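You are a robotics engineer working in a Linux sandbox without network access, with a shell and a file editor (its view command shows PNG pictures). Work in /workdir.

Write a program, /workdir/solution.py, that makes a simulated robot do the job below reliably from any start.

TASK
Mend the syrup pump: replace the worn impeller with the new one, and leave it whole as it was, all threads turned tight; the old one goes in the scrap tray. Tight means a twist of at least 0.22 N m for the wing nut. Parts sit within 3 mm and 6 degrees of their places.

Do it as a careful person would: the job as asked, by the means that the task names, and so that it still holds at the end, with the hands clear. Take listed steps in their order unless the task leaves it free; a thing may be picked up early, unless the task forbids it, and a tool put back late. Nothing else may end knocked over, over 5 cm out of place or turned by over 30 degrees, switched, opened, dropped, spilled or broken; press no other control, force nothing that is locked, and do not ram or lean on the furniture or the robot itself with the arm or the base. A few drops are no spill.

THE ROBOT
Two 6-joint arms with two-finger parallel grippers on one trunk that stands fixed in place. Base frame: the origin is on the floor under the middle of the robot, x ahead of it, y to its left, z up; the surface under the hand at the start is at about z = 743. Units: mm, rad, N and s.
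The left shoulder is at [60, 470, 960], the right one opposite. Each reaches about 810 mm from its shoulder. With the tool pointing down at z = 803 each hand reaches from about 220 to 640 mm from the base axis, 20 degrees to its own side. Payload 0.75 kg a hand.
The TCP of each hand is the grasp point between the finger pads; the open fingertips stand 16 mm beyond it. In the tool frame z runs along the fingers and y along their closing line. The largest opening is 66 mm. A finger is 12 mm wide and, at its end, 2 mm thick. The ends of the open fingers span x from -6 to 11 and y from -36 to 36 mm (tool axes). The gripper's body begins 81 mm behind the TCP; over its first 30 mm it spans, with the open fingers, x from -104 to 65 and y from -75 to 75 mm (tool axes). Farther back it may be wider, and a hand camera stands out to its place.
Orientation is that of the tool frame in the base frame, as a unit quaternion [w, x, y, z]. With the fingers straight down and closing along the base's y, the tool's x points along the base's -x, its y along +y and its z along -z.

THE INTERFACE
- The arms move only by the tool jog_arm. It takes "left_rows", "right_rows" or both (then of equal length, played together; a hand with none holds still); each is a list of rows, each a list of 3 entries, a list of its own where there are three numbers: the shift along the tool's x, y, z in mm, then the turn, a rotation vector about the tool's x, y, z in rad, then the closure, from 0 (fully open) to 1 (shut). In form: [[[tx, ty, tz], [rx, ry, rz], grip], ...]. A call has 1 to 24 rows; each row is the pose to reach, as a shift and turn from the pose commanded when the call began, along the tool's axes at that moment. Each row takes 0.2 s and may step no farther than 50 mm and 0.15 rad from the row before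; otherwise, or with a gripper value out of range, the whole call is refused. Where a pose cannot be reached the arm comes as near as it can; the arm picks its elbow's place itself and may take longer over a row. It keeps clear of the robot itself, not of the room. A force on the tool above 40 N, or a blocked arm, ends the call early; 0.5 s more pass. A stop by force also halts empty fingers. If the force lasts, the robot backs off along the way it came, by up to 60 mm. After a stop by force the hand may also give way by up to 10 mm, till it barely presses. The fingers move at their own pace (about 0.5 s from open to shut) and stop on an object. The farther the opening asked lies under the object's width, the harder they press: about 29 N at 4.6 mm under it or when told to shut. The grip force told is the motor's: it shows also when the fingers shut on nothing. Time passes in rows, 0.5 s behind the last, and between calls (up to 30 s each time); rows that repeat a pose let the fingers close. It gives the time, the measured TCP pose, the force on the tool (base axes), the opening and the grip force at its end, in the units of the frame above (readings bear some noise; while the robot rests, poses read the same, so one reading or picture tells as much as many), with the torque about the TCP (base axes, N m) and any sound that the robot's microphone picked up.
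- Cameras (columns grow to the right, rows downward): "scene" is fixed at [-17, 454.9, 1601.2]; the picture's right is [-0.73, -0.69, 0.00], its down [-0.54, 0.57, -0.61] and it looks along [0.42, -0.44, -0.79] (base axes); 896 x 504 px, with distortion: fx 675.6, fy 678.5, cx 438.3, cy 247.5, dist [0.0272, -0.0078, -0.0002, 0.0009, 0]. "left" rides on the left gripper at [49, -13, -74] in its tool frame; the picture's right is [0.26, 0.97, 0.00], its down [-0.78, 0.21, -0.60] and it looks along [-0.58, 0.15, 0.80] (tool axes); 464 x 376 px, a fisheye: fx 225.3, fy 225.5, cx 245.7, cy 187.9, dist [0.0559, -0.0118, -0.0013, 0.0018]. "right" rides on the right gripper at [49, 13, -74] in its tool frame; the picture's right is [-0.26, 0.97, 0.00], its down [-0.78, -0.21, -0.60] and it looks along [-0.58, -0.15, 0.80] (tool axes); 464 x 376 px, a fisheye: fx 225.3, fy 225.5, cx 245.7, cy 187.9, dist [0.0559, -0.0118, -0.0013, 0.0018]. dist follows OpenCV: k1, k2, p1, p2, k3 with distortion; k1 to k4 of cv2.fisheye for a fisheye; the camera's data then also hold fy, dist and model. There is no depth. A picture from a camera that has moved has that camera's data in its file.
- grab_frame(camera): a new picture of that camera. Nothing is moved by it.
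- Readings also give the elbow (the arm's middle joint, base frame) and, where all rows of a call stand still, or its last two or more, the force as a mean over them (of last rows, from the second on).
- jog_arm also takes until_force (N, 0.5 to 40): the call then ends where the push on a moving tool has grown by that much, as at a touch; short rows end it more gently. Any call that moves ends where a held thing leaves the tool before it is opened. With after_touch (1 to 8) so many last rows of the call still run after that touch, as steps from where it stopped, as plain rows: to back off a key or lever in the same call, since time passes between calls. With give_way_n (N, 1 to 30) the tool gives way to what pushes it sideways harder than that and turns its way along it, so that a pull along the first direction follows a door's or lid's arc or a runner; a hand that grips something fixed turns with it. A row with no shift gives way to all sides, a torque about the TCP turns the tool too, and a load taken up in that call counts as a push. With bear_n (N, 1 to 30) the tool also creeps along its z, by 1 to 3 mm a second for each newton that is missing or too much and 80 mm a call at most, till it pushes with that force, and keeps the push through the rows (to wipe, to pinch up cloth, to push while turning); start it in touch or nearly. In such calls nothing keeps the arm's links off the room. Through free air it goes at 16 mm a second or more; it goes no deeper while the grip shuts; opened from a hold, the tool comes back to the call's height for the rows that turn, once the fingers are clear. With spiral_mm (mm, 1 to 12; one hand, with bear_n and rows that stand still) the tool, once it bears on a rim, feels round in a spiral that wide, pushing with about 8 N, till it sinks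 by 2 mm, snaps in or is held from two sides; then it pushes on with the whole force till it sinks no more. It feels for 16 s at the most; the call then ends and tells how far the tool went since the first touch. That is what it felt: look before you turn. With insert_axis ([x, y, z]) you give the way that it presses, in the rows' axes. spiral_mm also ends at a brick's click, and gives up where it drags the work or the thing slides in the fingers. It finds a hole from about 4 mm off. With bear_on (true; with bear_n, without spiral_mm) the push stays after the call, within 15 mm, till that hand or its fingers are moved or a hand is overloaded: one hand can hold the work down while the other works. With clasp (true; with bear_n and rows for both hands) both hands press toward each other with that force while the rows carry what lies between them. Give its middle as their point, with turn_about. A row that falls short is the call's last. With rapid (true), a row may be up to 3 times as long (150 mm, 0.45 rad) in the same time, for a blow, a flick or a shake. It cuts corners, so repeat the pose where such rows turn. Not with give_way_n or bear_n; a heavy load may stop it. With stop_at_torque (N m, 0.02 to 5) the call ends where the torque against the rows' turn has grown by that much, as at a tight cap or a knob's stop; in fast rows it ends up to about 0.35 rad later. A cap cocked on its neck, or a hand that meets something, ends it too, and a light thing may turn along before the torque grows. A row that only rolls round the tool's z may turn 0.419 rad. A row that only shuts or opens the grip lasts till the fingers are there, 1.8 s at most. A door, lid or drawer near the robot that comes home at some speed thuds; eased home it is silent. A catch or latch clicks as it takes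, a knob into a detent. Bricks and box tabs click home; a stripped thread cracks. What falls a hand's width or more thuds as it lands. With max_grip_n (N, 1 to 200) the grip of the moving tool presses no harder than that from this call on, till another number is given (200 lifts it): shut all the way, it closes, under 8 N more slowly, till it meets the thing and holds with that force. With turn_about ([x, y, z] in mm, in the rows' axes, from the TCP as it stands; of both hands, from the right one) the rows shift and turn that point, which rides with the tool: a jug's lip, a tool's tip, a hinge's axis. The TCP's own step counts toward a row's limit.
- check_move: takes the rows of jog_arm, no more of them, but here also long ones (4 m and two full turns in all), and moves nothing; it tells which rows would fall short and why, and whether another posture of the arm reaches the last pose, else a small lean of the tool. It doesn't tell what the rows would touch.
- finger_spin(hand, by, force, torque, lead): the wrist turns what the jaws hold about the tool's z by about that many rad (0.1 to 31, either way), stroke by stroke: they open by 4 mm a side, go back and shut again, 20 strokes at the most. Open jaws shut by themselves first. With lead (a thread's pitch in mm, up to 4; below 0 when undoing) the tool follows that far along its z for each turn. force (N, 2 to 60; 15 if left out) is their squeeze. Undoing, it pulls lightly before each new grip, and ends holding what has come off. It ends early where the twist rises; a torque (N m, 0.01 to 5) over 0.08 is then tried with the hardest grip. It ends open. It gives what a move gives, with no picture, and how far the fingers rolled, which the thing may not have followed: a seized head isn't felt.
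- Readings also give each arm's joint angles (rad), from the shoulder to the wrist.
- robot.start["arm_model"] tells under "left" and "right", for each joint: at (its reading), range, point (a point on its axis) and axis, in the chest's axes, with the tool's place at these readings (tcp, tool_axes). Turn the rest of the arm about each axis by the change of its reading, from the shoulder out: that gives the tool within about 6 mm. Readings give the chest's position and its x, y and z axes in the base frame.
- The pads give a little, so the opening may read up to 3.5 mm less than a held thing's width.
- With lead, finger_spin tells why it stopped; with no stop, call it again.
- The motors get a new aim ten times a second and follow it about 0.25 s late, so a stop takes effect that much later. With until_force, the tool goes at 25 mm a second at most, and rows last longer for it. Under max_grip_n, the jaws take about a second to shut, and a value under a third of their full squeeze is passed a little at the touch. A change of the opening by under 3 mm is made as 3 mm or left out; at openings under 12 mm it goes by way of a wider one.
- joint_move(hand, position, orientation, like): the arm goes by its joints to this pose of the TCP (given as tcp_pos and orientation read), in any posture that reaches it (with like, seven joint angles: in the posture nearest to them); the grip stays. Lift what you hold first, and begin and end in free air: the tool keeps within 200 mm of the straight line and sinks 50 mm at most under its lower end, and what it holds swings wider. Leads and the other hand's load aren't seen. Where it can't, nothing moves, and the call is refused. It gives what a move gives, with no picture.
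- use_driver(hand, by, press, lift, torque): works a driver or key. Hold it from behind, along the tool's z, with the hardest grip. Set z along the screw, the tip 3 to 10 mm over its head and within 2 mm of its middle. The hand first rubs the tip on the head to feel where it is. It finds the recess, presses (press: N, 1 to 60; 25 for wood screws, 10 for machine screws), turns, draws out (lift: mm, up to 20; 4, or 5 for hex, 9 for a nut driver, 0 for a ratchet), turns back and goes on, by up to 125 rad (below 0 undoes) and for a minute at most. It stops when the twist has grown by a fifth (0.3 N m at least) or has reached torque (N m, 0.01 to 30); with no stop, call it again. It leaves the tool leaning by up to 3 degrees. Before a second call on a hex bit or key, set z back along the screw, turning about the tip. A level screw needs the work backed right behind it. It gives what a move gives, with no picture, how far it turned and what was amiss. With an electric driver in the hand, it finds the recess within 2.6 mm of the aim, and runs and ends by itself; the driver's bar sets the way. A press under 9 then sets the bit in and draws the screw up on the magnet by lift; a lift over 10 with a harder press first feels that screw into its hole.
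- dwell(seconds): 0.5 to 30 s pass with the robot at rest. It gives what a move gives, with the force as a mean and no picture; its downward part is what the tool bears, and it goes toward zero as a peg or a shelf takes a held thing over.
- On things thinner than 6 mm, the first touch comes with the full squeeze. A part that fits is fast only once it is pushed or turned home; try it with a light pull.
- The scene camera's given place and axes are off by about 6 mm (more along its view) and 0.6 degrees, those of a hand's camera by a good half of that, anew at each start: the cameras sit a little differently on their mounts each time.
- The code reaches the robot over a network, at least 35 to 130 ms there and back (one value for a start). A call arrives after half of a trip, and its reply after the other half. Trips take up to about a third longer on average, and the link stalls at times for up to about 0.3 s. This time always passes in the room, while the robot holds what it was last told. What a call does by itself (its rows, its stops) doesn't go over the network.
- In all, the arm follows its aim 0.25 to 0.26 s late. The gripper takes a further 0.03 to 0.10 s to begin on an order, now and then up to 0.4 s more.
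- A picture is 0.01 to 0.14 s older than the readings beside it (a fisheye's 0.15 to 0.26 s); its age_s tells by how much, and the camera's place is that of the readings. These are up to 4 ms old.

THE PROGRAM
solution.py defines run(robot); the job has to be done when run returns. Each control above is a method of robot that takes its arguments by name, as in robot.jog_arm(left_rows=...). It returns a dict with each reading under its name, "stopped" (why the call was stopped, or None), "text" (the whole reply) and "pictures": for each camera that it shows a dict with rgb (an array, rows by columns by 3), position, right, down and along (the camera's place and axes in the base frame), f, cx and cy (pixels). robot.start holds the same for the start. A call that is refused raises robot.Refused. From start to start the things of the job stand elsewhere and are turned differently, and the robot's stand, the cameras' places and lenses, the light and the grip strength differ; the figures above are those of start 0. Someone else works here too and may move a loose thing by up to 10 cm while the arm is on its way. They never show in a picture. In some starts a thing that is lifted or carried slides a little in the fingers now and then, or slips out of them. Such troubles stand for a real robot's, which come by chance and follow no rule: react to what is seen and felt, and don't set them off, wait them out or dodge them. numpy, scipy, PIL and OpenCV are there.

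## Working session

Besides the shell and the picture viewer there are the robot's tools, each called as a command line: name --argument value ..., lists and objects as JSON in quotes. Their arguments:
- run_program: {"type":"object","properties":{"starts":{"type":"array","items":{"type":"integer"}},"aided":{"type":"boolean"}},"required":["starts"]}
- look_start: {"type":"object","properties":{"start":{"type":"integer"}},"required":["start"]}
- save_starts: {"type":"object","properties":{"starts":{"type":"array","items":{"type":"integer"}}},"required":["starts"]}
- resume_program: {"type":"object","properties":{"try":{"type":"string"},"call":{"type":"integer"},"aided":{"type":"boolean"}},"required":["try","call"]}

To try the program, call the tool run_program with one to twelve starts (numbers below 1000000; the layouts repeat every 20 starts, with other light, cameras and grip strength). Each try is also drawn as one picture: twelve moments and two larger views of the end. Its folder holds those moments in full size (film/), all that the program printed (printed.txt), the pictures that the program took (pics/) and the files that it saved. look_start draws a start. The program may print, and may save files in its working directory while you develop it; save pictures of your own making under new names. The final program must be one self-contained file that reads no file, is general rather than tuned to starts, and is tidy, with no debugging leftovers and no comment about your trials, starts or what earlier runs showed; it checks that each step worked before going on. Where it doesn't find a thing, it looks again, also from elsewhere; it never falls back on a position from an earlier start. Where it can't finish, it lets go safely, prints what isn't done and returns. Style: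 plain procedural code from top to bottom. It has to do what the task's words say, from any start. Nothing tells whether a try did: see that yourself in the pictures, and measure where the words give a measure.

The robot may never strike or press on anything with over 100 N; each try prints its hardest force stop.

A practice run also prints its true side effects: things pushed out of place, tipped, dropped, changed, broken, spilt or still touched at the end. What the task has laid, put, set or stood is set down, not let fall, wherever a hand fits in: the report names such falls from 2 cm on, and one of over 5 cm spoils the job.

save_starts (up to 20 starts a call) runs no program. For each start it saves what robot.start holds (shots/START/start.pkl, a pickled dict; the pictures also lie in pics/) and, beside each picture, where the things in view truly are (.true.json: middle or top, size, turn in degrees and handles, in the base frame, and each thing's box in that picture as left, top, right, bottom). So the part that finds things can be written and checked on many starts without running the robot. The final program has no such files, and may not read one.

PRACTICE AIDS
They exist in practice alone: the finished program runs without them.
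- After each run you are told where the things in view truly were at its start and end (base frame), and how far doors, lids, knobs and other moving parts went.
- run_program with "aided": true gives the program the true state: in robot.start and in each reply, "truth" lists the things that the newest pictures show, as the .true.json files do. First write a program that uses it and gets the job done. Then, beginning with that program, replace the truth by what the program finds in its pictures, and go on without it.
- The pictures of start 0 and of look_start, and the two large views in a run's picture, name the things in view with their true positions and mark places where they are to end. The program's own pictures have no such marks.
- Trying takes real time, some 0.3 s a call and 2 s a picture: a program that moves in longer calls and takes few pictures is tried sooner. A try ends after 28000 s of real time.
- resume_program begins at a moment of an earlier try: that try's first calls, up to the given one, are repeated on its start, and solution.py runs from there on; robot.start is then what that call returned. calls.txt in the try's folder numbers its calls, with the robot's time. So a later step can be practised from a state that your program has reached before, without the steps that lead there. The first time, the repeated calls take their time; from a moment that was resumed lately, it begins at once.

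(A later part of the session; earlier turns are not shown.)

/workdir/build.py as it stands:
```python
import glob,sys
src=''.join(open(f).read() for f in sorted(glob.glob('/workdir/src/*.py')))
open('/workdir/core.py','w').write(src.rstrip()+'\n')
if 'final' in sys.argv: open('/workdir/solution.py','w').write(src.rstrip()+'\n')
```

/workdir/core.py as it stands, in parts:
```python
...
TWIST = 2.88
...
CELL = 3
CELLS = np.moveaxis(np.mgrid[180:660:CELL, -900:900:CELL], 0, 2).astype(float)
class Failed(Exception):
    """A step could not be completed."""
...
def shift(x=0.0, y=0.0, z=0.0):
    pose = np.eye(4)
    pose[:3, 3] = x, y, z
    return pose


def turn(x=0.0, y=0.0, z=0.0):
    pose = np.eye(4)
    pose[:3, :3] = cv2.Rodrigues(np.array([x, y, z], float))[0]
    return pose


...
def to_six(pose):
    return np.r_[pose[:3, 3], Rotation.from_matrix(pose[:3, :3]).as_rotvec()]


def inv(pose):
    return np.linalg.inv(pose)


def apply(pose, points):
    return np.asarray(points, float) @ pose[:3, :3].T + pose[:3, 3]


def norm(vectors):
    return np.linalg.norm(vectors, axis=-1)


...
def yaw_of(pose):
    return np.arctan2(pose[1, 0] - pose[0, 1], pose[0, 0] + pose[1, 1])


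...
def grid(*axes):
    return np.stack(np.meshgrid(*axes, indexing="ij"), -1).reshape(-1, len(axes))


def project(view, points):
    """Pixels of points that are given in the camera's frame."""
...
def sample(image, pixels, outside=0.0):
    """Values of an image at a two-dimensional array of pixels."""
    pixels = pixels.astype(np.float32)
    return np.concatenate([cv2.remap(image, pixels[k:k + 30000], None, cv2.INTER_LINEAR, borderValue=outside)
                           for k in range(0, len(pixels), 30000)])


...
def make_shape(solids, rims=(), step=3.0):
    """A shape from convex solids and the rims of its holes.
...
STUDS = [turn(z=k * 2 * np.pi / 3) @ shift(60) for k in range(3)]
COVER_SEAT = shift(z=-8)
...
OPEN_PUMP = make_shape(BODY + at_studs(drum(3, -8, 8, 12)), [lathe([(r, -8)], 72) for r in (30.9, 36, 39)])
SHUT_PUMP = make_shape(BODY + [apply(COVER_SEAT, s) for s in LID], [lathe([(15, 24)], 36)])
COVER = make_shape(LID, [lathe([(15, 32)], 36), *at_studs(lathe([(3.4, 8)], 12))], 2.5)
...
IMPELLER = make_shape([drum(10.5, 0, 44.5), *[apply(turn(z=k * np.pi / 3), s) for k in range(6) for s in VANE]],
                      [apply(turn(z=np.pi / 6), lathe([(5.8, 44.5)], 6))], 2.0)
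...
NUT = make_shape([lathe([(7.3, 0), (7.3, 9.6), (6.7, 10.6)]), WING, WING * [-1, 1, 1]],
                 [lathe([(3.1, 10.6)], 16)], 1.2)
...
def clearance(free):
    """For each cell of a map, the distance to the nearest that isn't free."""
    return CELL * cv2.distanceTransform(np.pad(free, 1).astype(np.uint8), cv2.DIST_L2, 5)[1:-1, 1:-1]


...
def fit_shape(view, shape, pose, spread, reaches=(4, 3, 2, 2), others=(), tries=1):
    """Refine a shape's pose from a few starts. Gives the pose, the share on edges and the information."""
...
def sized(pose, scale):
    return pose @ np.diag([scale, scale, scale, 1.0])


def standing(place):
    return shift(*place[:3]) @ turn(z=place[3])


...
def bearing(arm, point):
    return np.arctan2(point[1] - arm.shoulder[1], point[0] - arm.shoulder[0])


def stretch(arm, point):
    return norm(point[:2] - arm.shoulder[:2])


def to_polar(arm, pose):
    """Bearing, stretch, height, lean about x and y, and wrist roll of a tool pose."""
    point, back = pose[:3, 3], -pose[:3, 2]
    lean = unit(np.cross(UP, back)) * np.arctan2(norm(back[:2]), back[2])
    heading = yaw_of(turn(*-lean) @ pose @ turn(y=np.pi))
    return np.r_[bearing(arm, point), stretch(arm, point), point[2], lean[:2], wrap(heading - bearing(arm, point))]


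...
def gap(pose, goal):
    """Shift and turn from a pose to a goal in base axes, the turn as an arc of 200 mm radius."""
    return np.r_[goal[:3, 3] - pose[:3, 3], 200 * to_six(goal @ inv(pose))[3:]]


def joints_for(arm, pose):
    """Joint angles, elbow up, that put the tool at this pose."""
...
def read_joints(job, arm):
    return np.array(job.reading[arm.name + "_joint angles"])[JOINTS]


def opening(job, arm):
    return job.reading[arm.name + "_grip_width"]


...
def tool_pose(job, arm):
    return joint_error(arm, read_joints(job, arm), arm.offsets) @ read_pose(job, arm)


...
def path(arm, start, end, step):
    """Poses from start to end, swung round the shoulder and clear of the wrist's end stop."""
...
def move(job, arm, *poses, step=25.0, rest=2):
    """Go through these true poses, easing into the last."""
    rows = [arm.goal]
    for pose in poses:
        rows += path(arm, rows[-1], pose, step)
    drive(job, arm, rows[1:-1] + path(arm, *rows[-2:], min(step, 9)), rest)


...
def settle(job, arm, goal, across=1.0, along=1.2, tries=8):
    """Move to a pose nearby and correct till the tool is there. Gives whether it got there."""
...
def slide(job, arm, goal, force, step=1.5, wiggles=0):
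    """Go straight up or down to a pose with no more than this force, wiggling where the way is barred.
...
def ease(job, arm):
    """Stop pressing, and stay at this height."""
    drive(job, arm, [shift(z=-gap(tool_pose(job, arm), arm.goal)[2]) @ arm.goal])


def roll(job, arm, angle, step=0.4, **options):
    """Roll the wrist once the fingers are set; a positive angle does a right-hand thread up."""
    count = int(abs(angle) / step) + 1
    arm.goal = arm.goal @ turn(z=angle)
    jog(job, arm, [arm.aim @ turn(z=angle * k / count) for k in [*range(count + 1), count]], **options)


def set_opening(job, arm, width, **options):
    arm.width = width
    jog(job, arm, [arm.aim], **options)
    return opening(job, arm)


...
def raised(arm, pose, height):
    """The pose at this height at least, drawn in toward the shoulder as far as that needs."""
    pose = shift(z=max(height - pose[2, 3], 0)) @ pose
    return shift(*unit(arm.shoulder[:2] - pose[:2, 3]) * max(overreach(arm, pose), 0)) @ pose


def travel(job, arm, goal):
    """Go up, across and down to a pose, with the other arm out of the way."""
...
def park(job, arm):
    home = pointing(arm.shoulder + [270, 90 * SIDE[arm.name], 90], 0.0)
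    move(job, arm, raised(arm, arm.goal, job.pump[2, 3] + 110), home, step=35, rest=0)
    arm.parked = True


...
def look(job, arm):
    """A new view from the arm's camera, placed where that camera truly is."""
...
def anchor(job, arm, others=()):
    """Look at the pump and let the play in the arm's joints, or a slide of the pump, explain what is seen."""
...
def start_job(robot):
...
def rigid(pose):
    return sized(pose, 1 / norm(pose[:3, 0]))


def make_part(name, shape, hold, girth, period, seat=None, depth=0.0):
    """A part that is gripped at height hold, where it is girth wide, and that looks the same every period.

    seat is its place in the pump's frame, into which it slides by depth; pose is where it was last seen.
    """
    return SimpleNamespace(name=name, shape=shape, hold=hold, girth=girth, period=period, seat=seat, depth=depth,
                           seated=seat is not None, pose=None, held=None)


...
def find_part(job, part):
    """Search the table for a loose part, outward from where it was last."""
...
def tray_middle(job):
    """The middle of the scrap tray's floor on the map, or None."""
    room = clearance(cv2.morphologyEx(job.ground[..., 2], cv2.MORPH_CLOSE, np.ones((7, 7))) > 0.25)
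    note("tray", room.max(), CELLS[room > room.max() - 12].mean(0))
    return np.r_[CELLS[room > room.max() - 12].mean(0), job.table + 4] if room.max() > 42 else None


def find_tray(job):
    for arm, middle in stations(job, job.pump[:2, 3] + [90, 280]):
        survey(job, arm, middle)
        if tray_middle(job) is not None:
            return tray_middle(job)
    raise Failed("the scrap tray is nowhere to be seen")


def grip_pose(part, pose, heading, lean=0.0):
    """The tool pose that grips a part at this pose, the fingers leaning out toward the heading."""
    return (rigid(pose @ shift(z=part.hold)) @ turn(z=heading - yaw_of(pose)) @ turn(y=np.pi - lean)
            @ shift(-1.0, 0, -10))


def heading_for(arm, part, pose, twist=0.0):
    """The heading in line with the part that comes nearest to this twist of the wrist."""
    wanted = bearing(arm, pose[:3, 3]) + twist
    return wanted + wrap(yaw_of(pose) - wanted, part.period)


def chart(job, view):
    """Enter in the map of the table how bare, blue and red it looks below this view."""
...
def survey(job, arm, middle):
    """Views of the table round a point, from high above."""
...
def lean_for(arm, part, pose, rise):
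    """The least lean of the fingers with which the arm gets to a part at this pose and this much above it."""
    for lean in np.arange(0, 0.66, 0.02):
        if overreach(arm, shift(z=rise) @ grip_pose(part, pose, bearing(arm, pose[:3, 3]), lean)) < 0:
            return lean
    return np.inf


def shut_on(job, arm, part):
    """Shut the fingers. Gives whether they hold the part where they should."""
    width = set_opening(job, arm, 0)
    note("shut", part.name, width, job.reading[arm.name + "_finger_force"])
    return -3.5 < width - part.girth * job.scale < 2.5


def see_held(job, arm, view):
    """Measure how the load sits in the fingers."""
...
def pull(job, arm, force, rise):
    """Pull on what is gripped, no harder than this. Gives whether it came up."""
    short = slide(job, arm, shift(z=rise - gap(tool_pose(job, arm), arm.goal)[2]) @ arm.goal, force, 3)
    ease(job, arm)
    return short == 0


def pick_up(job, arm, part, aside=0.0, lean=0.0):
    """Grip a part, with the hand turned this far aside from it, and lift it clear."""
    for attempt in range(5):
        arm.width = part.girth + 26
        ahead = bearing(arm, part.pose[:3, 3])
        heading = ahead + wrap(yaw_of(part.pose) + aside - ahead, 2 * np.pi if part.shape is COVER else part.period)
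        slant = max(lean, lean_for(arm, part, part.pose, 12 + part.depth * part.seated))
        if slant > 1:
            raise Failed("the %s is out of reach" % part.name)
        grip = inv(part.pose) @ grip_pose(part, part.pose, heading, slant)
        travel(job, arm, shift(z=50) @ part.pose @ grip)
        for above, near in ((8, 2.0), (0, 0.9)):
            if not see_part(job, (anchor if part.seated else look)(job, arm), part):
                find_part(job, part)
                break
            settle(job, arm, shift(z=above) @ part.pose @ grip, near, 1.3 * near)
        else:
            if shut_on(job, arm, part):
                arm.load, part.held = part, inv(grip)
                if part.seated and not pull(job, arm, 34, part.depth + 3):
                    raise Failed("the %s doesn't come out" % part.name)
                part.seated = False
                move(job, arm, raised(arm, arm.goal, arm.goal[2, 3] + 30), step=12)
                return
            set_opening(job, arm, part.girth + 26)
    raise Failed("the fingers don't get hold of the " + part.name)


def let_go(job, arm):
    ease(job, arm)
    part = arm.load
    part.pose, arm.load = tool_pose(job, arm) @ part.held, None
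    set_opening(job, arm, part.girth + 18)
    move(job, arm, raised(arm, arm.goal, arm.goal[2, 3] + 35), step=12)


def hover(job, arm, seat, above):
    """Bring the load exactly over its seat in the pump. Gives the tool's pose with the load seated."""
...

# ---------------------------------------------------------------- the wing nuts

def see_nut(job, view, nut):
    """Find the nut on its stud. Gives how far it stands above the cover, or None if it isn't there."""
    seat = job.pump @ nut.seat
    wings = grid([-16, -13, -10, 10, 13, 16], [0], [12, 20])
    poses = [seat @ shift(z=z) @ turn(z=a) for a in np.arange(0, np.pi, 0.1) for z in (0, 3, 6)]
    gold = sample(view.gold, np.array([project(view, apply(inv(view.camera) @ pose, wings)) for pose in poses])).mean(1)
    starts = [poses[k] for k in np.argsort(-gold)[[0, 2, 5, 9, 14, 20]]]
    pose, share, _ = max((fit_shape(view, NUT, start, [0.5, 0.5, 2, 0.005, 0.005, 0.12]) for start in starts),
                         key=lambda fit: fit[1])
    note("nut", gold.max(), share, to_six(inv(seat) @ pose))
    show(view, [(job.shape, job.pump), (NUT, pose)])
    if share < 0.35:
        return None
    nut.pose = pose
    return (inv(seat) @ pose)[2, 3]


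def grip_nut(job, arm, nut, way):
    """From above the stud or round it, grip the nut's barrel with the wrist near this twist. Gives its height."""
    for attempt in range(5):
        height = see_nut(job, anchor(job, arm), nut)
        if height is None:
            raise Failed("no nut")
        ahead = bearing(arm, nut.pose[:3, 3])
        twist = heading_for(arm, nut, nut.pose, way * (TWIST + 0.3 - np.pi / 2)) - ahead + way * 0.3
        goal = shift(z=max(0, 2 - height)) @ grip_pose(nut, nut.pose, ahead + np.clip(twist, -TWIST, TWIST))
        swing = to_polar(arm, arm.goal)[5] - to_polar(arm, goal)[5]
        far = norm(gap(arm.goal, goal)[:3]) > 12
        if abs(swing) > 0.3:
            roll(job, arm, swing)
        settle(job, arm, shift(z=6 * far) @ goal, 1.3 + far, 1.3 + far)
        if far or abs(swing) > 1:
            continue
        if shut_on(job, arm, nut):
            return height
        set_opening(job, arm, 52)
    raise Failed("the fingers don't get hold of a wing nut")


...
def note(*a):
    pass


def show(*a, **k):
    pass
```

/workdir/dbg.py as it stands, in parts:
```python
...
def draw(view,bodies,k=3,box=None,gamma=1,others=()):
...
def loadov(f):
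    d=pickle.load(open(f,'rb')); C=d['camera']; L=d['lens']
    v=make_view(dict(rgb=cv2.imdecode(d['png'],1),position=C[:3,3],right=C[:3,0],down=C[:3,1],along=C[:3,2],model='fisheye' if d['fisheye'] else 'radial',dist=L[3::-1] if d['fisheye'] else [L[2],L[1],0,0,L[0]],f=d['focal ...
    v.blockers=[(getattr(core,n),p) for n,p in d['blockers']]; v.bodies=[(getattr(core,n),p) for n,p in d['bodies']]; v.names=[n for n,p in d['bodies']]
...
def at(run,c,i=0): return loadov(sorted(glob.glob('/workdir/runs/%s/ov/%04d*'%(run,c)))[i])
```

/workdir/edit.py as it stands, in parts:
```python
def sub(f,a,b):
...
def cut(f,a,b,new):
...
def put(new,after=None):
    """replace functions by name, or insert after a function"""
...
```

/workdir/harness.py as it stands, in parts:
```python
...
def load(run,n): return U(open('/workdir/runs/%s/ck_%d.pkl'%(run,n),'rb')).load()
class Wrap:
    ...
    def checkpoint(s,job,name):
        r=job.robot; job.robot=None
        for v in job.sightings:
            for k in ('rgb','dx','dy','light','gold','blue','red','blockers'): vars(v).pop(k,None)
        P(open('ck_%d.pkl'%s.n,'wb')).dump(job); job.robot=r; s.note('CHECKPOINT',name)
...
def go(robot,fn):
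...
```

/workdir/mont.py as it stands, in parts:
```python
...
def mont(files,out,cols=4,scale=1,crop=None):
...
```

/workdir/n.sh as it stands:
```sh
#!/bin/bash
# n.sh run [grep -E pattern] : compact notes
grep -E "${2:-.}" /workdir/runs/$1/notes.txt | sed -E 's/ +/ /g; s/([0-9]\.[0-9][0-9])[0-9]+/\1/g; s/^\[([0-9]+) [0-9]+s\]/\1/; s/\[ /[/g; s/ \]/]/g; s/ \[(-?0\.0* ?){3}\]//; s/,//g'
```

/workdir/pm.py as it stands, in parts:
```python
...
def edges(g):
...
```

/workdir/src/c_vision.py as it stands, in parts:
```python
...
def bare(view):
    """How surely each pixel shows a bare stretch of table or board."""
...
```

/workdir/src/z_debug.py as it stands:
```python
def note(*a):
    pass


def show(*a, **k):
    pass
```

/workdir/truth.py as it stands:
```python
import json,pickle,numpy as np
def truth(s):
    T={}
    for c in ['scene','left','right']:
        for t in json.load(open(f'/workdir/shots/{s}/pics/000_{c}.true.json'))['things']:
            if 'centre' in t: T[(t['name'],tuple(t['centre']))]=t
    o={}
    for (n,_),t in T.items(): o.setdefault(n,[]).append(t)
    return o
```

View /workdir/runs/018_start9/film.png

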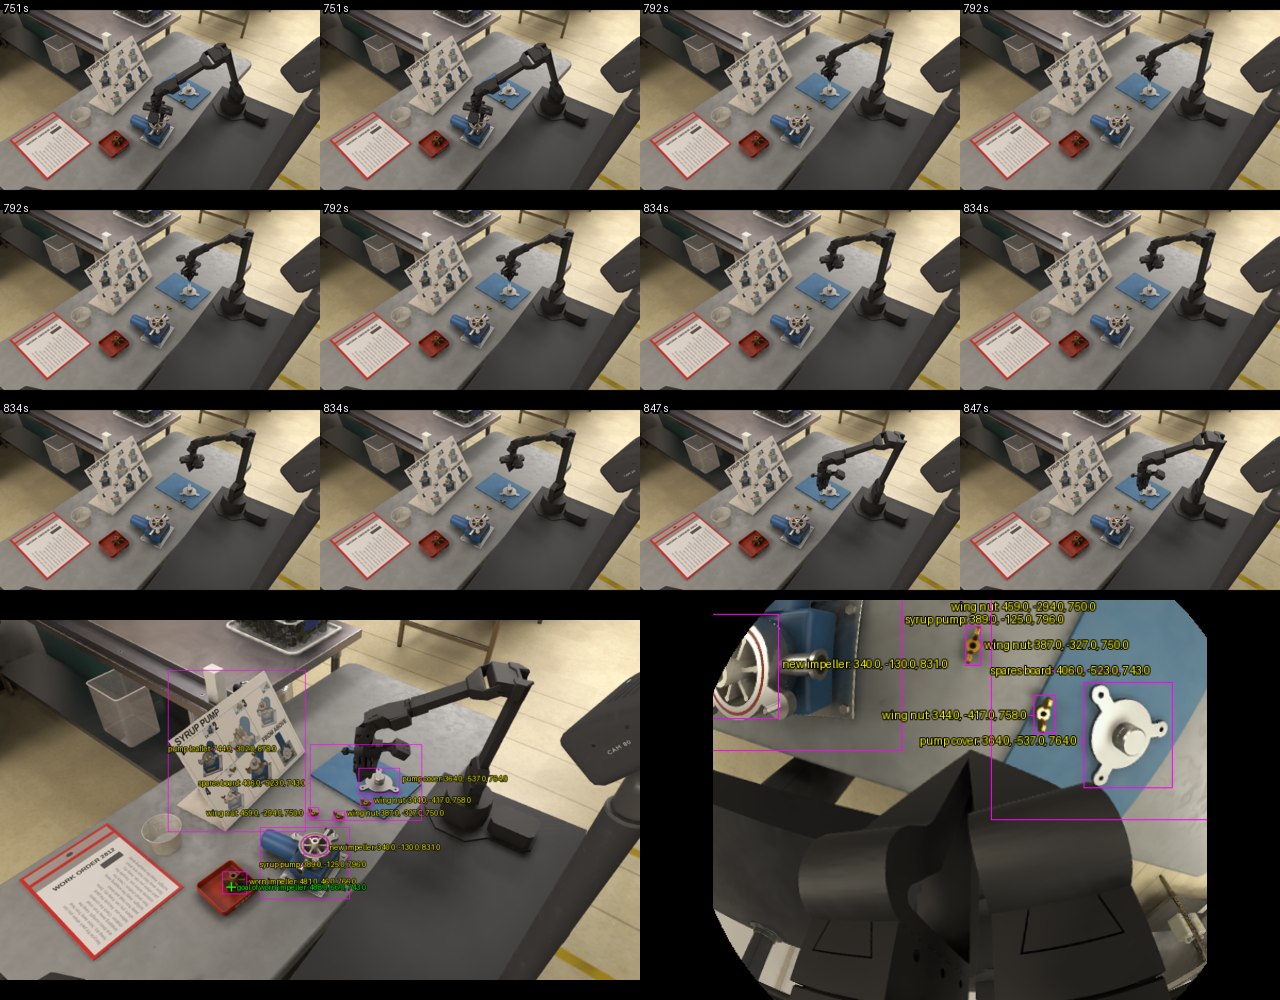

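```bash
cd /workdir
cat > /tmp/e.py <<'E'
import sys; sys.path.insert(0,'/workdir')
from edit import *
cut('f_work','# ---------------------------------------------------------------- the wing nuts',None,'')
put('''
def room_for(job, part):
    """For each cell of the map, how far a part that stood there would be from anything else."""
    room = clearance(job.ground[..., 0] > 0.5)
    for other in job.parts:
        if other is not part and not other.seated:
            room = np.minimum(room, norm(CELLS - other.pose[:2, 3]) - other.radius * job.scale)
    return room - part.radius * job.scale


def free_spot(job, arm, part):
    """A bare place for a part in easy reach: the cover shows best on the board, the rest on the table."""
    room = room_for(job, part)
    board = cv2.blur(job.ground[..., 1], (7, 7)) > 0.5
    from_pump, from_arm = norm(CELLS - job.pump[:2, 3]), norm(CELLS - arm.shoulder[:2])
    fit = (room > 6) & (from_pump > 200) & (abs(from_arm - 390) < 110) & (abs(CELLS[..., 0] - 385) < 75)
    if not fit.any():
        raise Failed("there is no room to put down the " + part.name)
    cost = (0.3 * from_pump + 0.5 * abs(CELLS[..., 0] - 385) + 8 * np.maximum(35 - room, 0)
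            + 150 * (board != (part.shape is COVER)))
    cell = np.unravel_index(np.where(fit, cost, np.inf).argmin(), cost.shape)
    return np.r_[CELLS[cell], job.table + 8 * board[cell]]
''','survey')
sub('f_work','seated=seat is not None, pose=None, held=None)','radius=norm(shape.edges[:, :2]).max(), seated=seat is not None, pose=None, held=None)')
put('''
def carry_over(job, arm, spot):
    """Hold the load over a spot and chart what lies round it. Gives the load's pose on the spot."""
    part = arm.load
    place = sized(standing([*spot, bearing(arm, spot) + yaw_of(turn(y=np.pi) @ part.held)]), job.scale)
    travel(job, arm, shift(z=60) @ place @ inv(part.held))
    view = look(job, arm)
    see_held(job, arm, view)
    chart(job, view)
    return place


def set_down(job, arm, place):
    """Lower the load at a place till it stands, and let go."""
    goal = place @ inv(arm.load.held)
    move(job, arm, raised(arm, shift(z=28) @ goal, 0), rest=1)
    settle(job, arm, shift(z=8) @ goal, 2.5, 2.5, 4)
    if slide(job, arm, shift(z=-18) @ goal, 6, 2) == 0:
        raise Failed("nothing bears the " + arm.load.name)
    let_go(job, arm)


def put_aside(job, arm):
    """Stand the load on a free spot."""
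    for attempt in range(4):
        spot = free_spot(job, arm, arm.load)
        place = carry_over(job, arm, spot)
        note("aside", spot, room_for(job, arm.load)[norm(CELLS - spot[:2]) < CELL].min())
        if room_for(job, arm.load)[norm(CELLS - spot[:2]) < CELL].min() > 2:
            return set_down(job, arm, place)
    raise Failed("there is no room to put down the " + arm.load.name)
''','hover')
sub('f_work','''    for attempt in range(5):
        arm.width = part.girth + 26''','''    if arm.load is part:
        return
    for attempt in range(5):
        arm.width = part.girth + 26''')
sub('f_work','settle(job, arm, shift(z=above) @ part.pose @ grip, near, 1.3 * near)','settle(job, arm, shift(z=above) @ part.pose @ grip, near, 1.3 * near, 5)')
sub('f_work','(0, 0.9)):','(0, 1.1)):')
sub('f_work','pull(job, arm, 34, part.depth + 3)','pull(job, arm, 30, part.depth + 3)')
open('/workdir/src/g_nuts.py','w').write('''# ---------------------------------------------------------------- the wing nuts

def nut_arm(job, nut):
    """The arm that works at a nut's stud."""
    stud = (job.pump @ nut.seat)[:3, 3]
    left, right = job.arms
    return right if stretch(right, stud) < max(545, stretch(left, stud)) else left


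def twist_of(arm):
    return to_polar(arm, arm.goal)[5]


def see_nut(job, view, nut):
    """Find the nut on its stud. Gives how far it stands above the cover, or None if it isn't there."""
    seat = job.pump @ nut.seat
    wings = grid([-16, -13, -10, 10, 13, 16], [0], [12, 20])
    poses = [seat @ shift(z=z) @ turn(z=a) for a in np.arange(0, np.pi, 0.1) for z in (0, 3, 6)]
    gold = sample(view.gold, np.array([project(view, apply(inv(view.camera) @ pose, wings)) for pose in poses])).mean(1)
    starts = [poses[k] for k in np.argsort(-gold)[[0, 2, 5, 9, 14, 20]]]
    pose, share, _ = max((fit_shape(view, NUT, start, [0.5, 0.5, 2, 0.005, 0.005, 0.12]) for start in starts),
                         key=lambda fit: fit[1])
    note("nut", gold.max(), share, to_six(inv(seat) @ pose))
    show(view, [(job.shape, job.pump), (NUT, pose)])
    if share < 0.35:
        return None
    nut.pose = pose
    return (inv(seat) @ pose)[2, 3]


def go_to_nut(job, arm, nut, way):
    seat = job.pump @ nut.seat
    arm.width = 52
    travel(job, arm, shift(z=42) @ grip_pose(nut, seat, bearing(arm, seat[:3, 3]) + 1.4 * way))


def grip_nut(job, arm, nut, way):
    """From above the stud or round it, grip the nut's barrel with room to turn it this way. Gives its height."""
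    for attempt in range(6):
        height = see_nut(job, anchor(job, arm), nut)
        if height is None:
            raise Failed("a wing nut isn't on its stud")
        ahead = bearing(arm, nut.pose[:3, 3])
        twist = heading_for(arm, nut, nut.pose, way * (TWIST + 0.3 - np.pi / 2)) - ahead + way * 0.3
        goal = shift(z=max(0, 2 - height)) @ grip_pose(nut, nut.pose, ahead + np.clip(twist, -TWIST, TWIST))
        swing = twist_of(arm) - to_polar(arm, goal)[5]
        far = norm(gap(arm.goal, goal)[:3]) > 12
        if abs(swing) > 0.3:
            roll(job, arm, swing)
        settle(job, arm, shift(z=6 * far) @ goal, 1.3 + far, 1.3 + far, 5)
        if far or abs(swing) > 1:
            continue
        if shut_on(job, arm, nut):
            return height
        set_opening(job, arm, 52)
    raise Failed("the fingers don't get hold of a wing nut")


def swing_back(job, arm, way):
    """Let go of the nut and roll the wrist back to where its wings lie in line with the fingers again."""
    arm.width = 52
    room = TWIST - way * twist_of(arm)
    roll(job, arm, -way * room)


def undo_nut(job, arm, nut):
    """Turn a nut off its stud and lift it."""
    go_to_nut(job, arm, nut, -1)
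    for stroke in range(20):
        height = grip_nut(job, arm, nut, -1)
        nut.held = inv(tool_pose(job, arm)) @ nut.pose
        swing = TWIST - twist_of(arm)
        roll(job, arm, -swing)
        note("rolled", swing, opening(job, arm), job.reading[arm.name + "_ft_force"], job.reading[arm.name + "_ft_torque"])
        if (height + swing / 6 > 6.3 or stroke > 9) and pull(job, arm, 9, 4):
            arm.load, nut.seated = nut, False
            move(job, arm, shift(z=30) @ arm.goal, step=10)
            return
        swing_back(job, arm, -1)
    raise Failed("a wing nut doesn't come off")


def take_off_nut(job, nut):
    arm = nut_arm(job, nut)
    if nut.seated:
        undo_nut(job, arm, nut)
    if arm.load:
        put_aside(job, arm)


def start_nut(job, arm, nut):
    """Set a nut on its stud and turn it till a light pull shows that the thread has taken."""
    pick_up(job, arm, nut)
    stud = job.pump @ nut.seat
    for attempt in range(4):
        yaw = bearing(arm, stud[:3, 3]) + TWIST - 0.1 + yaw_of(turn(y=np.pi) @ nut.held)
        goal = hover(job, arm, nut.seat @ turn(z=yaw - yaw_of(stud)), 11)
        slide(job, arm, shift(z=2) @ goal, 5)
        for k in range(4):
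            roll(job, arm, (TWIST + twist_of(arm)) / (4 - k))
            note("start", gap(goal, tool_pose(job, arm))[:3], job.reading[arm.name + "_ft_force"], job.reading[arm.name + "_ft_torque"][2], opening(job, arm))
        if not pull(job, arm, 9, 4):
            arm.load, nut.seated = None, True
            return swing_back(job, arm, 1)
    raise Failed("a wing nut doesn't take its thread")


def turn_till_tight(job, arm):
    """Turn the gripped nut slowly, as far as the wrist goes. Gives whether it got tight."""
    while TWIST + twist_of(arm) > 0.2:
        try:
            roll(job, arm, min(0.9, TWIST + twist_of(arm)), 0.08, stop_at_torque=0.25)
            note("slow", job.reading[arm.name + "_ft_torque"], opening(job, arm), 1000*(joints_for(arm, arm.aim) - read_joints(job, arm))[5])
        except Stopped:
            for k in range(25):
                note("tight", job.reading[arm.name + "_ft_torque"], opening(job, arm), 1000*read_joints(job, arm)[5], 1000*(joints_for(arm, arm.aim) - read_joints(job, arm))[5])
                if job.reading[arm.name + "_ft_torque"][2] > 0.45:
                    return True
                if TWIST + twist_of(arm) < 0:
                    break
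                roll(job, arm, 0.025)
    return False


def put_on_nut(job, nut):
    arm = nut_arm(job, nut)
    if nut.seated:
        go_to_nut(job, arm, nut, 1)
    else:
        start_nut(job, arm, nut)
    for stroke in range(20):
        height = grip_nut(job, arm, nut, 1)
        if height > 1.9:
            roll(job, arm, TWIST + twist_of(arm))
        elif turn_till_tight(job, arm):
            set_opening(job, arm, 52)
            see_nut(job, anchor(job, arm), nut)
            move(job, arm, shift(z=35) @ arm.goal, step=12)
            return
        swing_back(job, arm, 1)
    raise Failed("a wing nut doesn't get tight")


''')
open('/workdir/src/h_job.py','w').write('''# ---------------------------------------------------------------- the cover and the impellers

def seen_on_seat(job, arm, part, starts=(np.eye(4),)):
    """How a part lies against its seat in the pump, or None if it doesn't show there."""
    seat = job.pump @ part.seat
    view = anchor(job, arm, [(part.shape, seat)] * (job.shape is OPEN_PUMP))
    seat = job.pump @ part.seat
    pose, share, _ = max((fit_shape(view, part.shape, seat @ start, [0.4, 0.4, 2, 0.01, 0.01, 0.05],
                                    others=[(RIM, job.pump)], tries=3) for start in starts), key=lambda fit: fit[1])
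    note("seat", part.name, share, to_six(inv(seat) @ pose))
    show(view, [(part.shape, pose), (RIM, job.pump)])
    return inv(seat) @ pose if share > 0.35 else None


def look_down_on_pump(job, arm):
    arm.width = 66
    place = job.pump @ shift(z=10)
    travel(job, arm, grip_pose(job.cover, place, bearing(arm, place[:3, 3]), lean_for(arm, job.cover, place, 0)))


def take_off_cover(job):
    arm = job.arms[1]
    if job.cover.seated:
        pick_up(job, arm, job.cover, bearing(arm, job.pump[:3, 3]) - yaw_of(job.pump))
    job.shape = OPEN_PUMP
    if arm.load:
        put_aside(job, arm)


def see_worn_impeller(job):
    """Learn from the worn impeller how the shaft is turned."""
    arm = job.arms[1]
    look_down_on_pump(job, arm)
    seen = seen_on_seat(job, arm, job.worn, [turn(z=yaw) for yaw in np.arange(-0.5, 0.51, 0.1)])
    if seen is None:
        raise Failed("the worn impeller doesn't show in the pump")
    job.worn.seat = job.new.seat = job.worn.seat @ turn(z=yaw_of(seen))


def scrap_worn_impeller(job):
    part = job.worn
    tray = find_tray(job)
    if part.seated:
        part.pose = job.pump @ part.seat
    leans = [max(lean_for(arm, part, shift(*tray), 35), lean_for(arm, part, part.pose, 40)) for arm in job.arms]
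    arm = next((arm for arm in job.arms if arm.load), job.arms[int(leans[1] < leans[0] + 0.05)])
    note("leans", leans)
    pick_up(job, arm, part, bearing(arm, part.pose[:3, 3]) - yaw_of(part.pose), min(leans))
    place = carry_over(job, arm, tray)
    again = tray_middle(job)
    if again is None or norm(again - tray) > 20:
        raise Failed("the scrap tray has moved")
    set_down(job, arm, shift(*(again - tray) / 2) @ place)


def put_in_impeller(job):
    arm, part = job.arms[1], job.new
    if part.seated:
        return
    pick_up(job, arm, part, bearing(arm, job.pump[:3, 3]) - yaw_of(job.pump @ part.seat),
            lean_for(arm, part, job.pump @ part.seat, 55))
    goal = hover(job, arm, part.seat, 31)
    if slide(job, arm, shift(z=19) @ goal, 7, 2, wiggles=10) > 2:
        raise Failed("the new impeller doesn't go onto the shaft")
    slide(job, arm, shift(z=10) @ goal, 18, 3)
    part.seated = True
    let_go(job, arm)


def press_impeller_home(job):
    """Push on the hub with the fingertips, and see that the impeller is down."""
    arm, part = job.arms[1], job.new
    for attempt in range(4):
        look_down_on_pump(job, arm)
        seen = seen_on_seat(job, arm, part, [shift(z=z) for z in range(0, 25, 3)])
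        if seen is None:
            raise Failed("the new impeller doesn't show in the pump")
        if attempt and seen[2, 3] < 1.5:
            return
        top = job.pump @ part.seat @ shift(z=12.5)
        goal = grip_pose(part, top, bearing(arm, top[:3, 3]), lean_for(arm, part, top, 30)) @ shift(-2)
        arm.width = 13
        settle(job, arm, shift(z=seen[2, 3] + 5) @ goal, 1.2, 2.0, 5)
        slide(job, arm, shift(z=-4) @ goal, 26 + 3 * attempt, 3)
        ease(job, arm)
    raise Failed("the new impeller doesn't go home")


def put_on_cover(job):
    arm, part = job.arms[1], job.cover
    pick_up(job, arm, part, bearing(arm, job.pump[:3, 3]) - yaw_of(job.pump),
            lean_for(arm, part, job.pump @ part.seat, 42))
    goal = hover(job, arm, part.seat, 19)
    if slide(job, arm, shift(z=3) @ goal, 5, wiggles=12) > 0:
        raise Failed("the cover doesn't go over the studs")
    slide(job, arm, shift(z=-4) @ goal, 8, 2)
    part.seated = True
    let_go(job, arm)
    look_down_on_pump(job, arm)
    seen = seen_on_seat(job, arm, part, [shift(z=z) for z in range(0, 17, 4)])
    if seen is None or seen[2, 3] > 1.5:
        raise Failed("the cover doesn't lie flat")
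    job.shape = SHUT_PUMP


# ---------------------------------------------------------------- the job

def take_stock(job):
    """List the parts, chart the table and find the new impeller before anything is opened."""
    for part in job.parts:
        if part.seated:
            part.pose = job.pump @ part.seat
    job.new.pose = shift(*job.arms[1].shoulder[:2] + [325, 40], job.table)
    find_part(job, job.new)
    left = job.arms[0]
    if any(nut_arm(job, nut) is left for nut in job.nuts):
        survey(job, left, left.shoulder[:2] + [325, -60])


def recover(job):
    """After a mishap, open the hands that carry nothing and lift them clear."""
    for arm in job.arms:
        if arm.parked:
            continue
        ease(job, arm)
        part = arm.load
        if part and (part.seated or opening(job, arm) < part.girth * job.scale - 5):
            part.pose, arm.load = tool_pose(job, arm) @ part.held, None
        if not arm.load:
            set_opening(job, arm, 56)
        move(job, arm, raised(arm, arm.goal, min(arm.goal[2, 3] + 45, job.pump[2, 3] + 95)), step=8)


def persist(job, step, arguments):
    """Do a step, trying anew after each mishap. Gives what keeps it from being done, or None."""
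    trouble = None
    for attempt in range(5):
        try:
            if trouble:
                recover(job)
            step(job, *arguments)
            return None
        except (Failed, job.robot.Refused) as error:
            trouble = str(error)
            note("TROUBLE", step.__name__, trouble)
    return trouble


def list_steps(job):
    left, right = job.arms
    return [("calibrate the left arm", calibrate, left),
            ("calibrate the right arm", calibrate, right),
            ("find the new impeller", take_stock),
            *[("take off wing nut %d" % k, take_off_nut, nut) for k, nut in enumerate(job.nuts, 1)],
            ("take off the cover", take_off_cover),
            ("find the worn impeller", see_worn_impeller),
            ("put the worn impeller in the scrap tray", scrap_worn_impeller),
            ("put the new impeller on the shaft", put_in_impeller),
            ("press the new impeller home", press_impeller_home),
            ("put the cover on", put_on_cover),
            *[("turn wing nut %d tight" % k, put_on_nut, nut) for k, nut in enumerate(job.nuts, 1)]]


def work(job, first=0):
    steps = list_steps(job)
    for k, (name, step, *arguments) in list(enumerate(steps))[first:]:
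        checkpoint(job, "%d %s" % (k, name))
        trouble = persist(job, step, arguments)
        if trouble:
            print("Gave up: %s. Not done: %s." % (trouble, "; ".join(rest[0] for rest in steps[k:])))
            break
    for arm in job.arms:
        park(job, arm)


def run(robot):
    job = start_job(robot)
    job.nuts = [make_part("wing nut", NUT, 7.5, 14.6, np.pi, stud, 8) for stud in STUDS]
    job.cover = make_part("cover", COVER, 20, 34, 2 * np.pi / 3, COVER_SEAT, 16)
    job.worn = make_part("worn impeller", IMPELLER, 37.5, 21, np.pi / 3, shift(z=-36), 28)
    job.new = make_part("new impeller", IMPELLER, 37.5, 21, np.pi / 3, None, 28)
    job.parts = [*job.nuts, job.cover, job.worn, job.new]
    work(job)


''')
sub('b_shapes','SHUT_PUMP =','''RIM = make_shape([apply(turn(z=k * np.pi / 6), grid([31, 40], [-9, 9], [-48, -8])) for k in range(12)], step=50)
SHUT_PUMP =''')
open('/workdir/src/z_debug.py','a').write('\n\ndef checkpoint(*a):\n    pass\n')
E
python /tmp/e.py && python build.py && cat runs/009_start9/solution.py | head -20; cat > solution.py <<'E'
import sys; sys.path.insert(0,'/workdir')
import harness,core
def run(robot): harness.go(robot,core.run)
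E
cp solution.py dev_solution.py; python -m pyflakes core.py; sed -i "s/for k in ('rgb','dx','dy','light','gold','blue','red','blockers')/for k in ('rgb','dx','dy','light','gold','blue','red','brown','blockers')/" harness.py
```

```text
import sys; sys.path.insert(0,'/workdir')
import harness,pickle
from core import *
def main(w):
    job=start_job(w); L,R=job.arms
    calibrate(job,R); calibrate(job,L)
    w.note(job.pump[:3,3],np.degrees(yaw_of(job.pump)),job.scale,job.table,np.degrees(L.offsets),np.degrees(R.offsets))
    job.nuts=[make_part('nut',NUT,7.5,14.6,np.pi) for s in STUDS]
    for n,s in zip(job.nuts,STUDS): n.stud=s
    for a in (L,R):
        for x in (330,410):
            travel(job,a,pointing([x,a.shoulder[1]-60*SIDE[a.name],job.table+260],0)); w.show(look(job,a),[])
    w.checkpoint(job,'cal')
    for k,spot in ((1,(340,-420)),):
        n=job.nuts[k]; undo_nut(job,R,n)
        q=np.r_[spot,job.table+8]; set_down(job,R,sized(standing([*q,bearing(R,q)+yaw_of(turn(y=np.pi)@n.held)]),job.scale)); w.show(look(job,R),[(NUT,n.pose)])
        w.checkpoint(job,'nut')
def run(robot): harness.go(robot,main)
python3.13: No module named pyflakes
```

```bash
cd /workdir && python - <<'E'
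from edit import *
sub('h_job','''[("calibrate the left arm", calibrate, left),
            ("calibrate the right arm", calibrate, right),''','''[("calibrate the right arm", calibrate, right),
            ("calibrate the left arm", calibrate, left),''')
E
python build.py; cat > lint.py <<'E'
import ast,builtins,sys,symtable
f=sys.argv[1] if len(sys.argv)>1 else 'core.py'; src=open(f).read(); top=symtable.symtable(src,f,'exec')
defined={s.get_name() for s in top.get_symbols() if s.is_assigned() or s.is_imported()}; used=set()
def walk(t):
    for s in t.get_symbols():
        if s.is_global() and s.is_referenced():
            used.add(s.get_name())
            if s.get_name() not in defined and not hasattr(builtins,s.get_name()): print('undefined',s.get_name(),'in',t.get_name())
    for c in t.get_children(): walk(c)
walk(top); print('unused',defined-used-{'run'}); print('long',[i+1 for i,l in enumerate(src.split('\n')) if len(l)>120 and 'note(' not in l], 'lines',src.count('\n'))
E
python lint.py
```

```text
unused {'VANE'}
long [714, 792, 864] lines 1409
```

run_program --starts '[2]'

```text
start 2: the program ran to its end; ended at 264 s after 147 calls; force stops 0; side effects: ip nut0 is still touched; picture: runs/019_start2/film.png
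truly, at the start (base frame, mm): syrup pump middle [384.0, -166.0, 797.0], turned -124.0 degrees; new impeller middle [469.0, -484.0, 771.0], turned -36.0 degrees; pump cover middle [355.0, -146.0, 853.0], turned -124.0 degrees; wing nut middle [393.0, -172.0, 857.0], turned 84.0 degrees; wing nut middle [349.0, -80.0, 857.0], turned -17.0 degrees; wing nut middle [291.0, -164.0, 857.0], turned 95.0 degrees; scrap tray top [419.0, 96.0, 746.0], turned -93.0 degrees; scrap tray middle [419.0, 96.0, 755.0], turned -93.0 degrees; pump leaflet middle [698.0, -299.0, 873.0], turned -99.0 degrees; spares board middle [364.0, -517.0, 746.0], turned -103.0 degrees; drip insert middle [359.0, 321.0, 754.0], turned -88.0 degrees
truly, at the end (base frame, mm): syrup pump middle [384.0, -166.0, 797.0], turned -124.0 degrees; new impeller middle [469.0, -484.0, 771.0], turned -36.0 degrees; pump cover middle [355.0, -146.0, 853.0], turned -124.0 degrees; wing nut middle [329.0, -557.0, 1042.0], turned 160.0 degrees; wing nut middle [349.0, -80.0, 857.0], turned -17.0 degrees; wing nut middle [291.0, -164.0, 857.0], turned 95.0 degrees; scrap tray top [419.0, 96.0, 746.0], turned -93.0 degrees; spares board middle [364.0, -517.0, 746.0], turned -103.0 degrees; drip insert middle [359.0, 321.0, 754.0], turned -88.0 degrees
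Gave up: there is no room to put down the wing nut. Not done: take off wing nut 1; take off wing nut 2; take off wing nut 3; take off the cover; find the worn impeller; put the worn impeller in the scrap tray; put the new impeller on the shaft; press the new impeller home; put the cover on; turn wing nut 1 tight; turn wing nut 2 tight; turn wing nut 3 tight.
```

```bash
cd /workdir; ./n.sh 019_start2 "CHECK|TROUBLE|>>|Error|File" | cut -c1-200
```

```text
0 CHECKPOINT 0 calibrate the right arm
19 CHECKPOINT 1 calibrate the left arm
39 CHECKPOINT 2 find the new impeller
45 CHECKPOINT 3 take off wing nut 1
105 TROUBLE take_off_nut there is no room to put down the wing nut
115 TROUBLE take_off_nut there is no room to put down the wing nut
125 TROUBLE take_off_nut there is no room to put down the wing nut
135 TROUBLE take_off_nut there is no room to put down the wing nut
145 TROUBLE take_off_nut there is no room to put down the wing nut
```

```bash
cd /workdir && ./n.sh 019_start2 "aside|rolled|slide| nut |held" | grep -v shut | head -42| cut -c1-120; python -c "
from dbg import *
import harness
job=harness.load('019_start2',45)
fs=sorted(glob.glob('runs/019_start2/ov/*'))
v=loadov([f for f in fs if int(f.split('/')[-1][:4])>=100][0])
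g=cv2.resize((job.ground[::-1,::-1][:,250:]*255).astype(np.uint8),None,fx=2,fy=2)
mont([v.rgb.astype(np.uint8),np.dstack([bare(v)*255]*3).astype(np.uint8),g],'tmp/a.png',3)
"
```

```text
45 CHECKPOINT 3 take off wing nut 1
47 nut 0.99 0.58 [0.34 0.00 0.59 0. -0.00 2.06]
50 nut 0.92 0.56 [0.01 -0.15 2.16 0.00 0.00 2.05]
53 rolled 5.59 12.90 [-1.0 -1.5 12.8] [0.12 -0.14 -0.09]
55 nut 1.00 0.60 [-0.24 -0.24 2.54 0.00 0.00 1.40]
61 rolled 5.75 12.90 [-0.2 0.4 -0.4] [0.29 -0.17 -0.1]
63 nut 0.99 0.62 [-0.30 -0.29 3.34 -0. -0.00 0.66]
67 nut 1.00 0.61 [0.31 0.16 3.28 -0.00 0. 0.65]
69 rolled 3.84 12.90 [-2.0 -1.2 10.6] [-0.04 0.04 -0.11]
71 nut 1.00 0.62 [-0.33 -0.33 4.32 0. -0. 1.42]
76 rolled 5.75 12.90 [2.6 1.9 0.5] [-0.03 0.15 -0.03]
78 nut 1.00 0.58 [-0.26 -0.59 4.88 0. -0.00 0.66]
80 nut 0.99 0.61 [0.42 0.11 4.71 -0.00 0. 0.66]
84 rolled 3.84 12.90 [-12.7 -8.8 5.0] [0.16 -0.13 -0.09]
86 nut 0.99 0.48 [-0.20 -0.08 6.02 0. 0. 1.44]
91 rolled 5.75 12.90 [4.5 2.9 -0.2] [0.18 -0.15 -0.03]
92 slide 0.00 0 [-1.5 -0.2 -1.6 0.3 0.3 -1.5] [0.4 -0.6 -4.1]
93 slide 1.30 0 [0.1 0.8 2.4 -0.7 -0.4 0.1] [0.5 -0.3 -5.3]
98 held 0.26 [-0.12 1.45 -5.85 -0.01 0.00 -0.06]
98 aside [387. -333. 738.99] -2.62
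100 held 0.25 [-1.34 1.34 0.80 -0.01 -0.00 -0.05]
100 aside [351. -339. 738.99] -6.21
102 held 0.29 [-0.13 0.91 3.23 -0.02 0.00 -0.05]
102 aside [318. -339. 738.99] -6.21
105 held 0.26 [-1.15 1.11 0.72 -0.02 -0.00 -0.05]
105 aside [384. -699. 738.99] -9.21
109 held 0.26 [-0.69 1.41 3.32 -0.00 -0.00 -0.05]
109 aside [342. -687. 738.99] -9.21
111 held 0.24 [-0.53 0.24 0.27 0.01 0.00 0.04]
111 aside [384. -465. 746.99] -0.80
113 held 0.29 [0.23 1.57 -3.14 0.00 -0.00 -0.06]
113 aside [387. -333. 738.99] -2.62
115 held 0.27 [0.28 1.60 -3.20 0.00 0. -0.06]
115 aside [351. -339. 738.99] -6.21
119 held 0.29 [-1.11 1.25 0.69 -0.01 -0.00 -0.06]
119 aside [318. -339. 738.99] -2.62
121 held 0.27 [0.75 0.13 2.31 0.01 0.00 0.05]
121 aside [384. -465. 746.99] -0.80
123 held 0.29 [-1.2 1.33 0.71 -0.00 -0.00 -0.06]
123 aside [387. -333. 738.99] -3.81
125 held 0.28 [-0.40 1.40 -5.81 -0.00 -0.00 -0.07]
125 aside [351. -339. 738.99] -6.21
```

View /workdir/tmp/a.png

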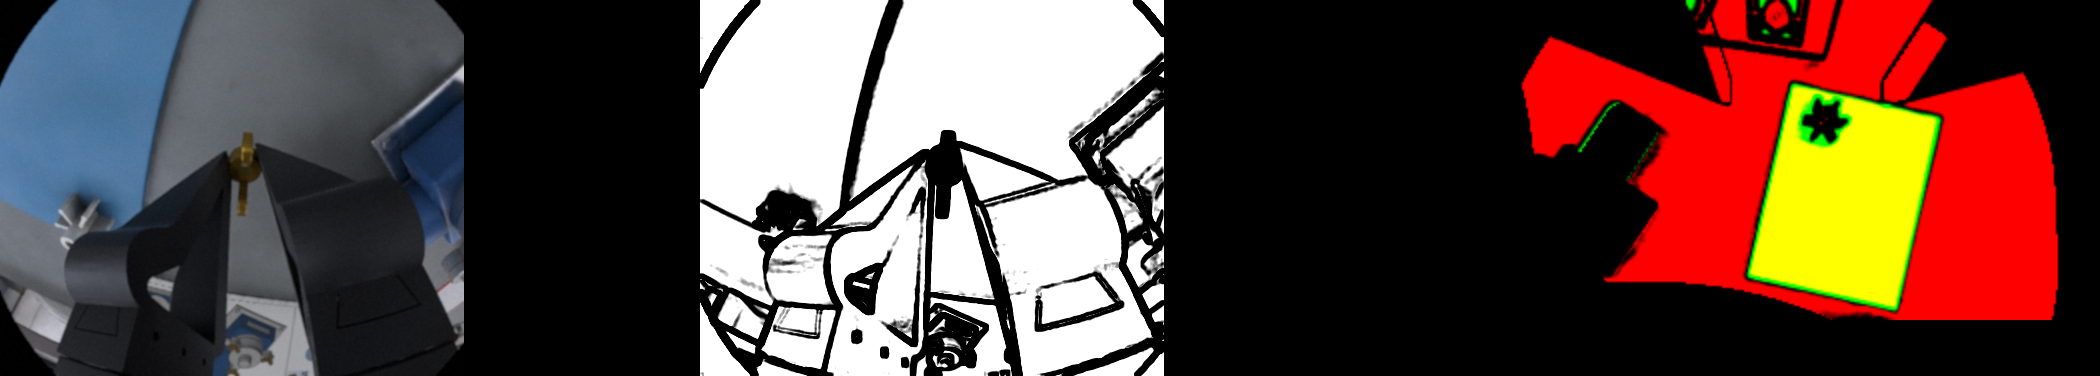

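```bash
cd /workdir && ./n.sh 019_start2 "mount|shut" | head -7; python -c "
from dbg import *
import harness
job=harness.load('019_start2',45); print(job.scale)
ims=[]
for c in (86,98,111):
    v=at('019_start2',c); p=v.bodies[0 if c>90 else 1][1]; print(v.grain,to_six(inv(v.tool)@rigid(p)))
    ims+=[draw(v,[],6,(205,115,295,225),.6),draw(v,[(NUT,p)],6,(205,115,295,225),.6)]
mont(ims[1:5],'tmp/a.png',4)
"
```

```text
6 mount right [-0.39 0.45 0.43 -0.00 0.00 0.00] 0.90
8 mount right [-0.47 0.56 0.59 -0.00 0.00 0.00] 0.91
26 mount left [-0.36 -1.92 1.75 -0.00 -0.00 -0.00] 0.91
28 mount left [-0.38 -1.83 1.47 -0.00 -0.00 -0.00] 0.96
52 shut wing nut 12.90 29.00
60 shut wing nut 13.30 29.10
68 shut wing nut 12.90 29.10
0.9879617968859802
0.9 [-1.939 -2.805 16.916 -3.127 -0.253 -0.003]
0.9 [ 1.288 -1.101 23.947  3.112  0.334  0.011]
0.9 [ 0.741  0.017 17.896 -3.126 -0.167 -0.012]
```

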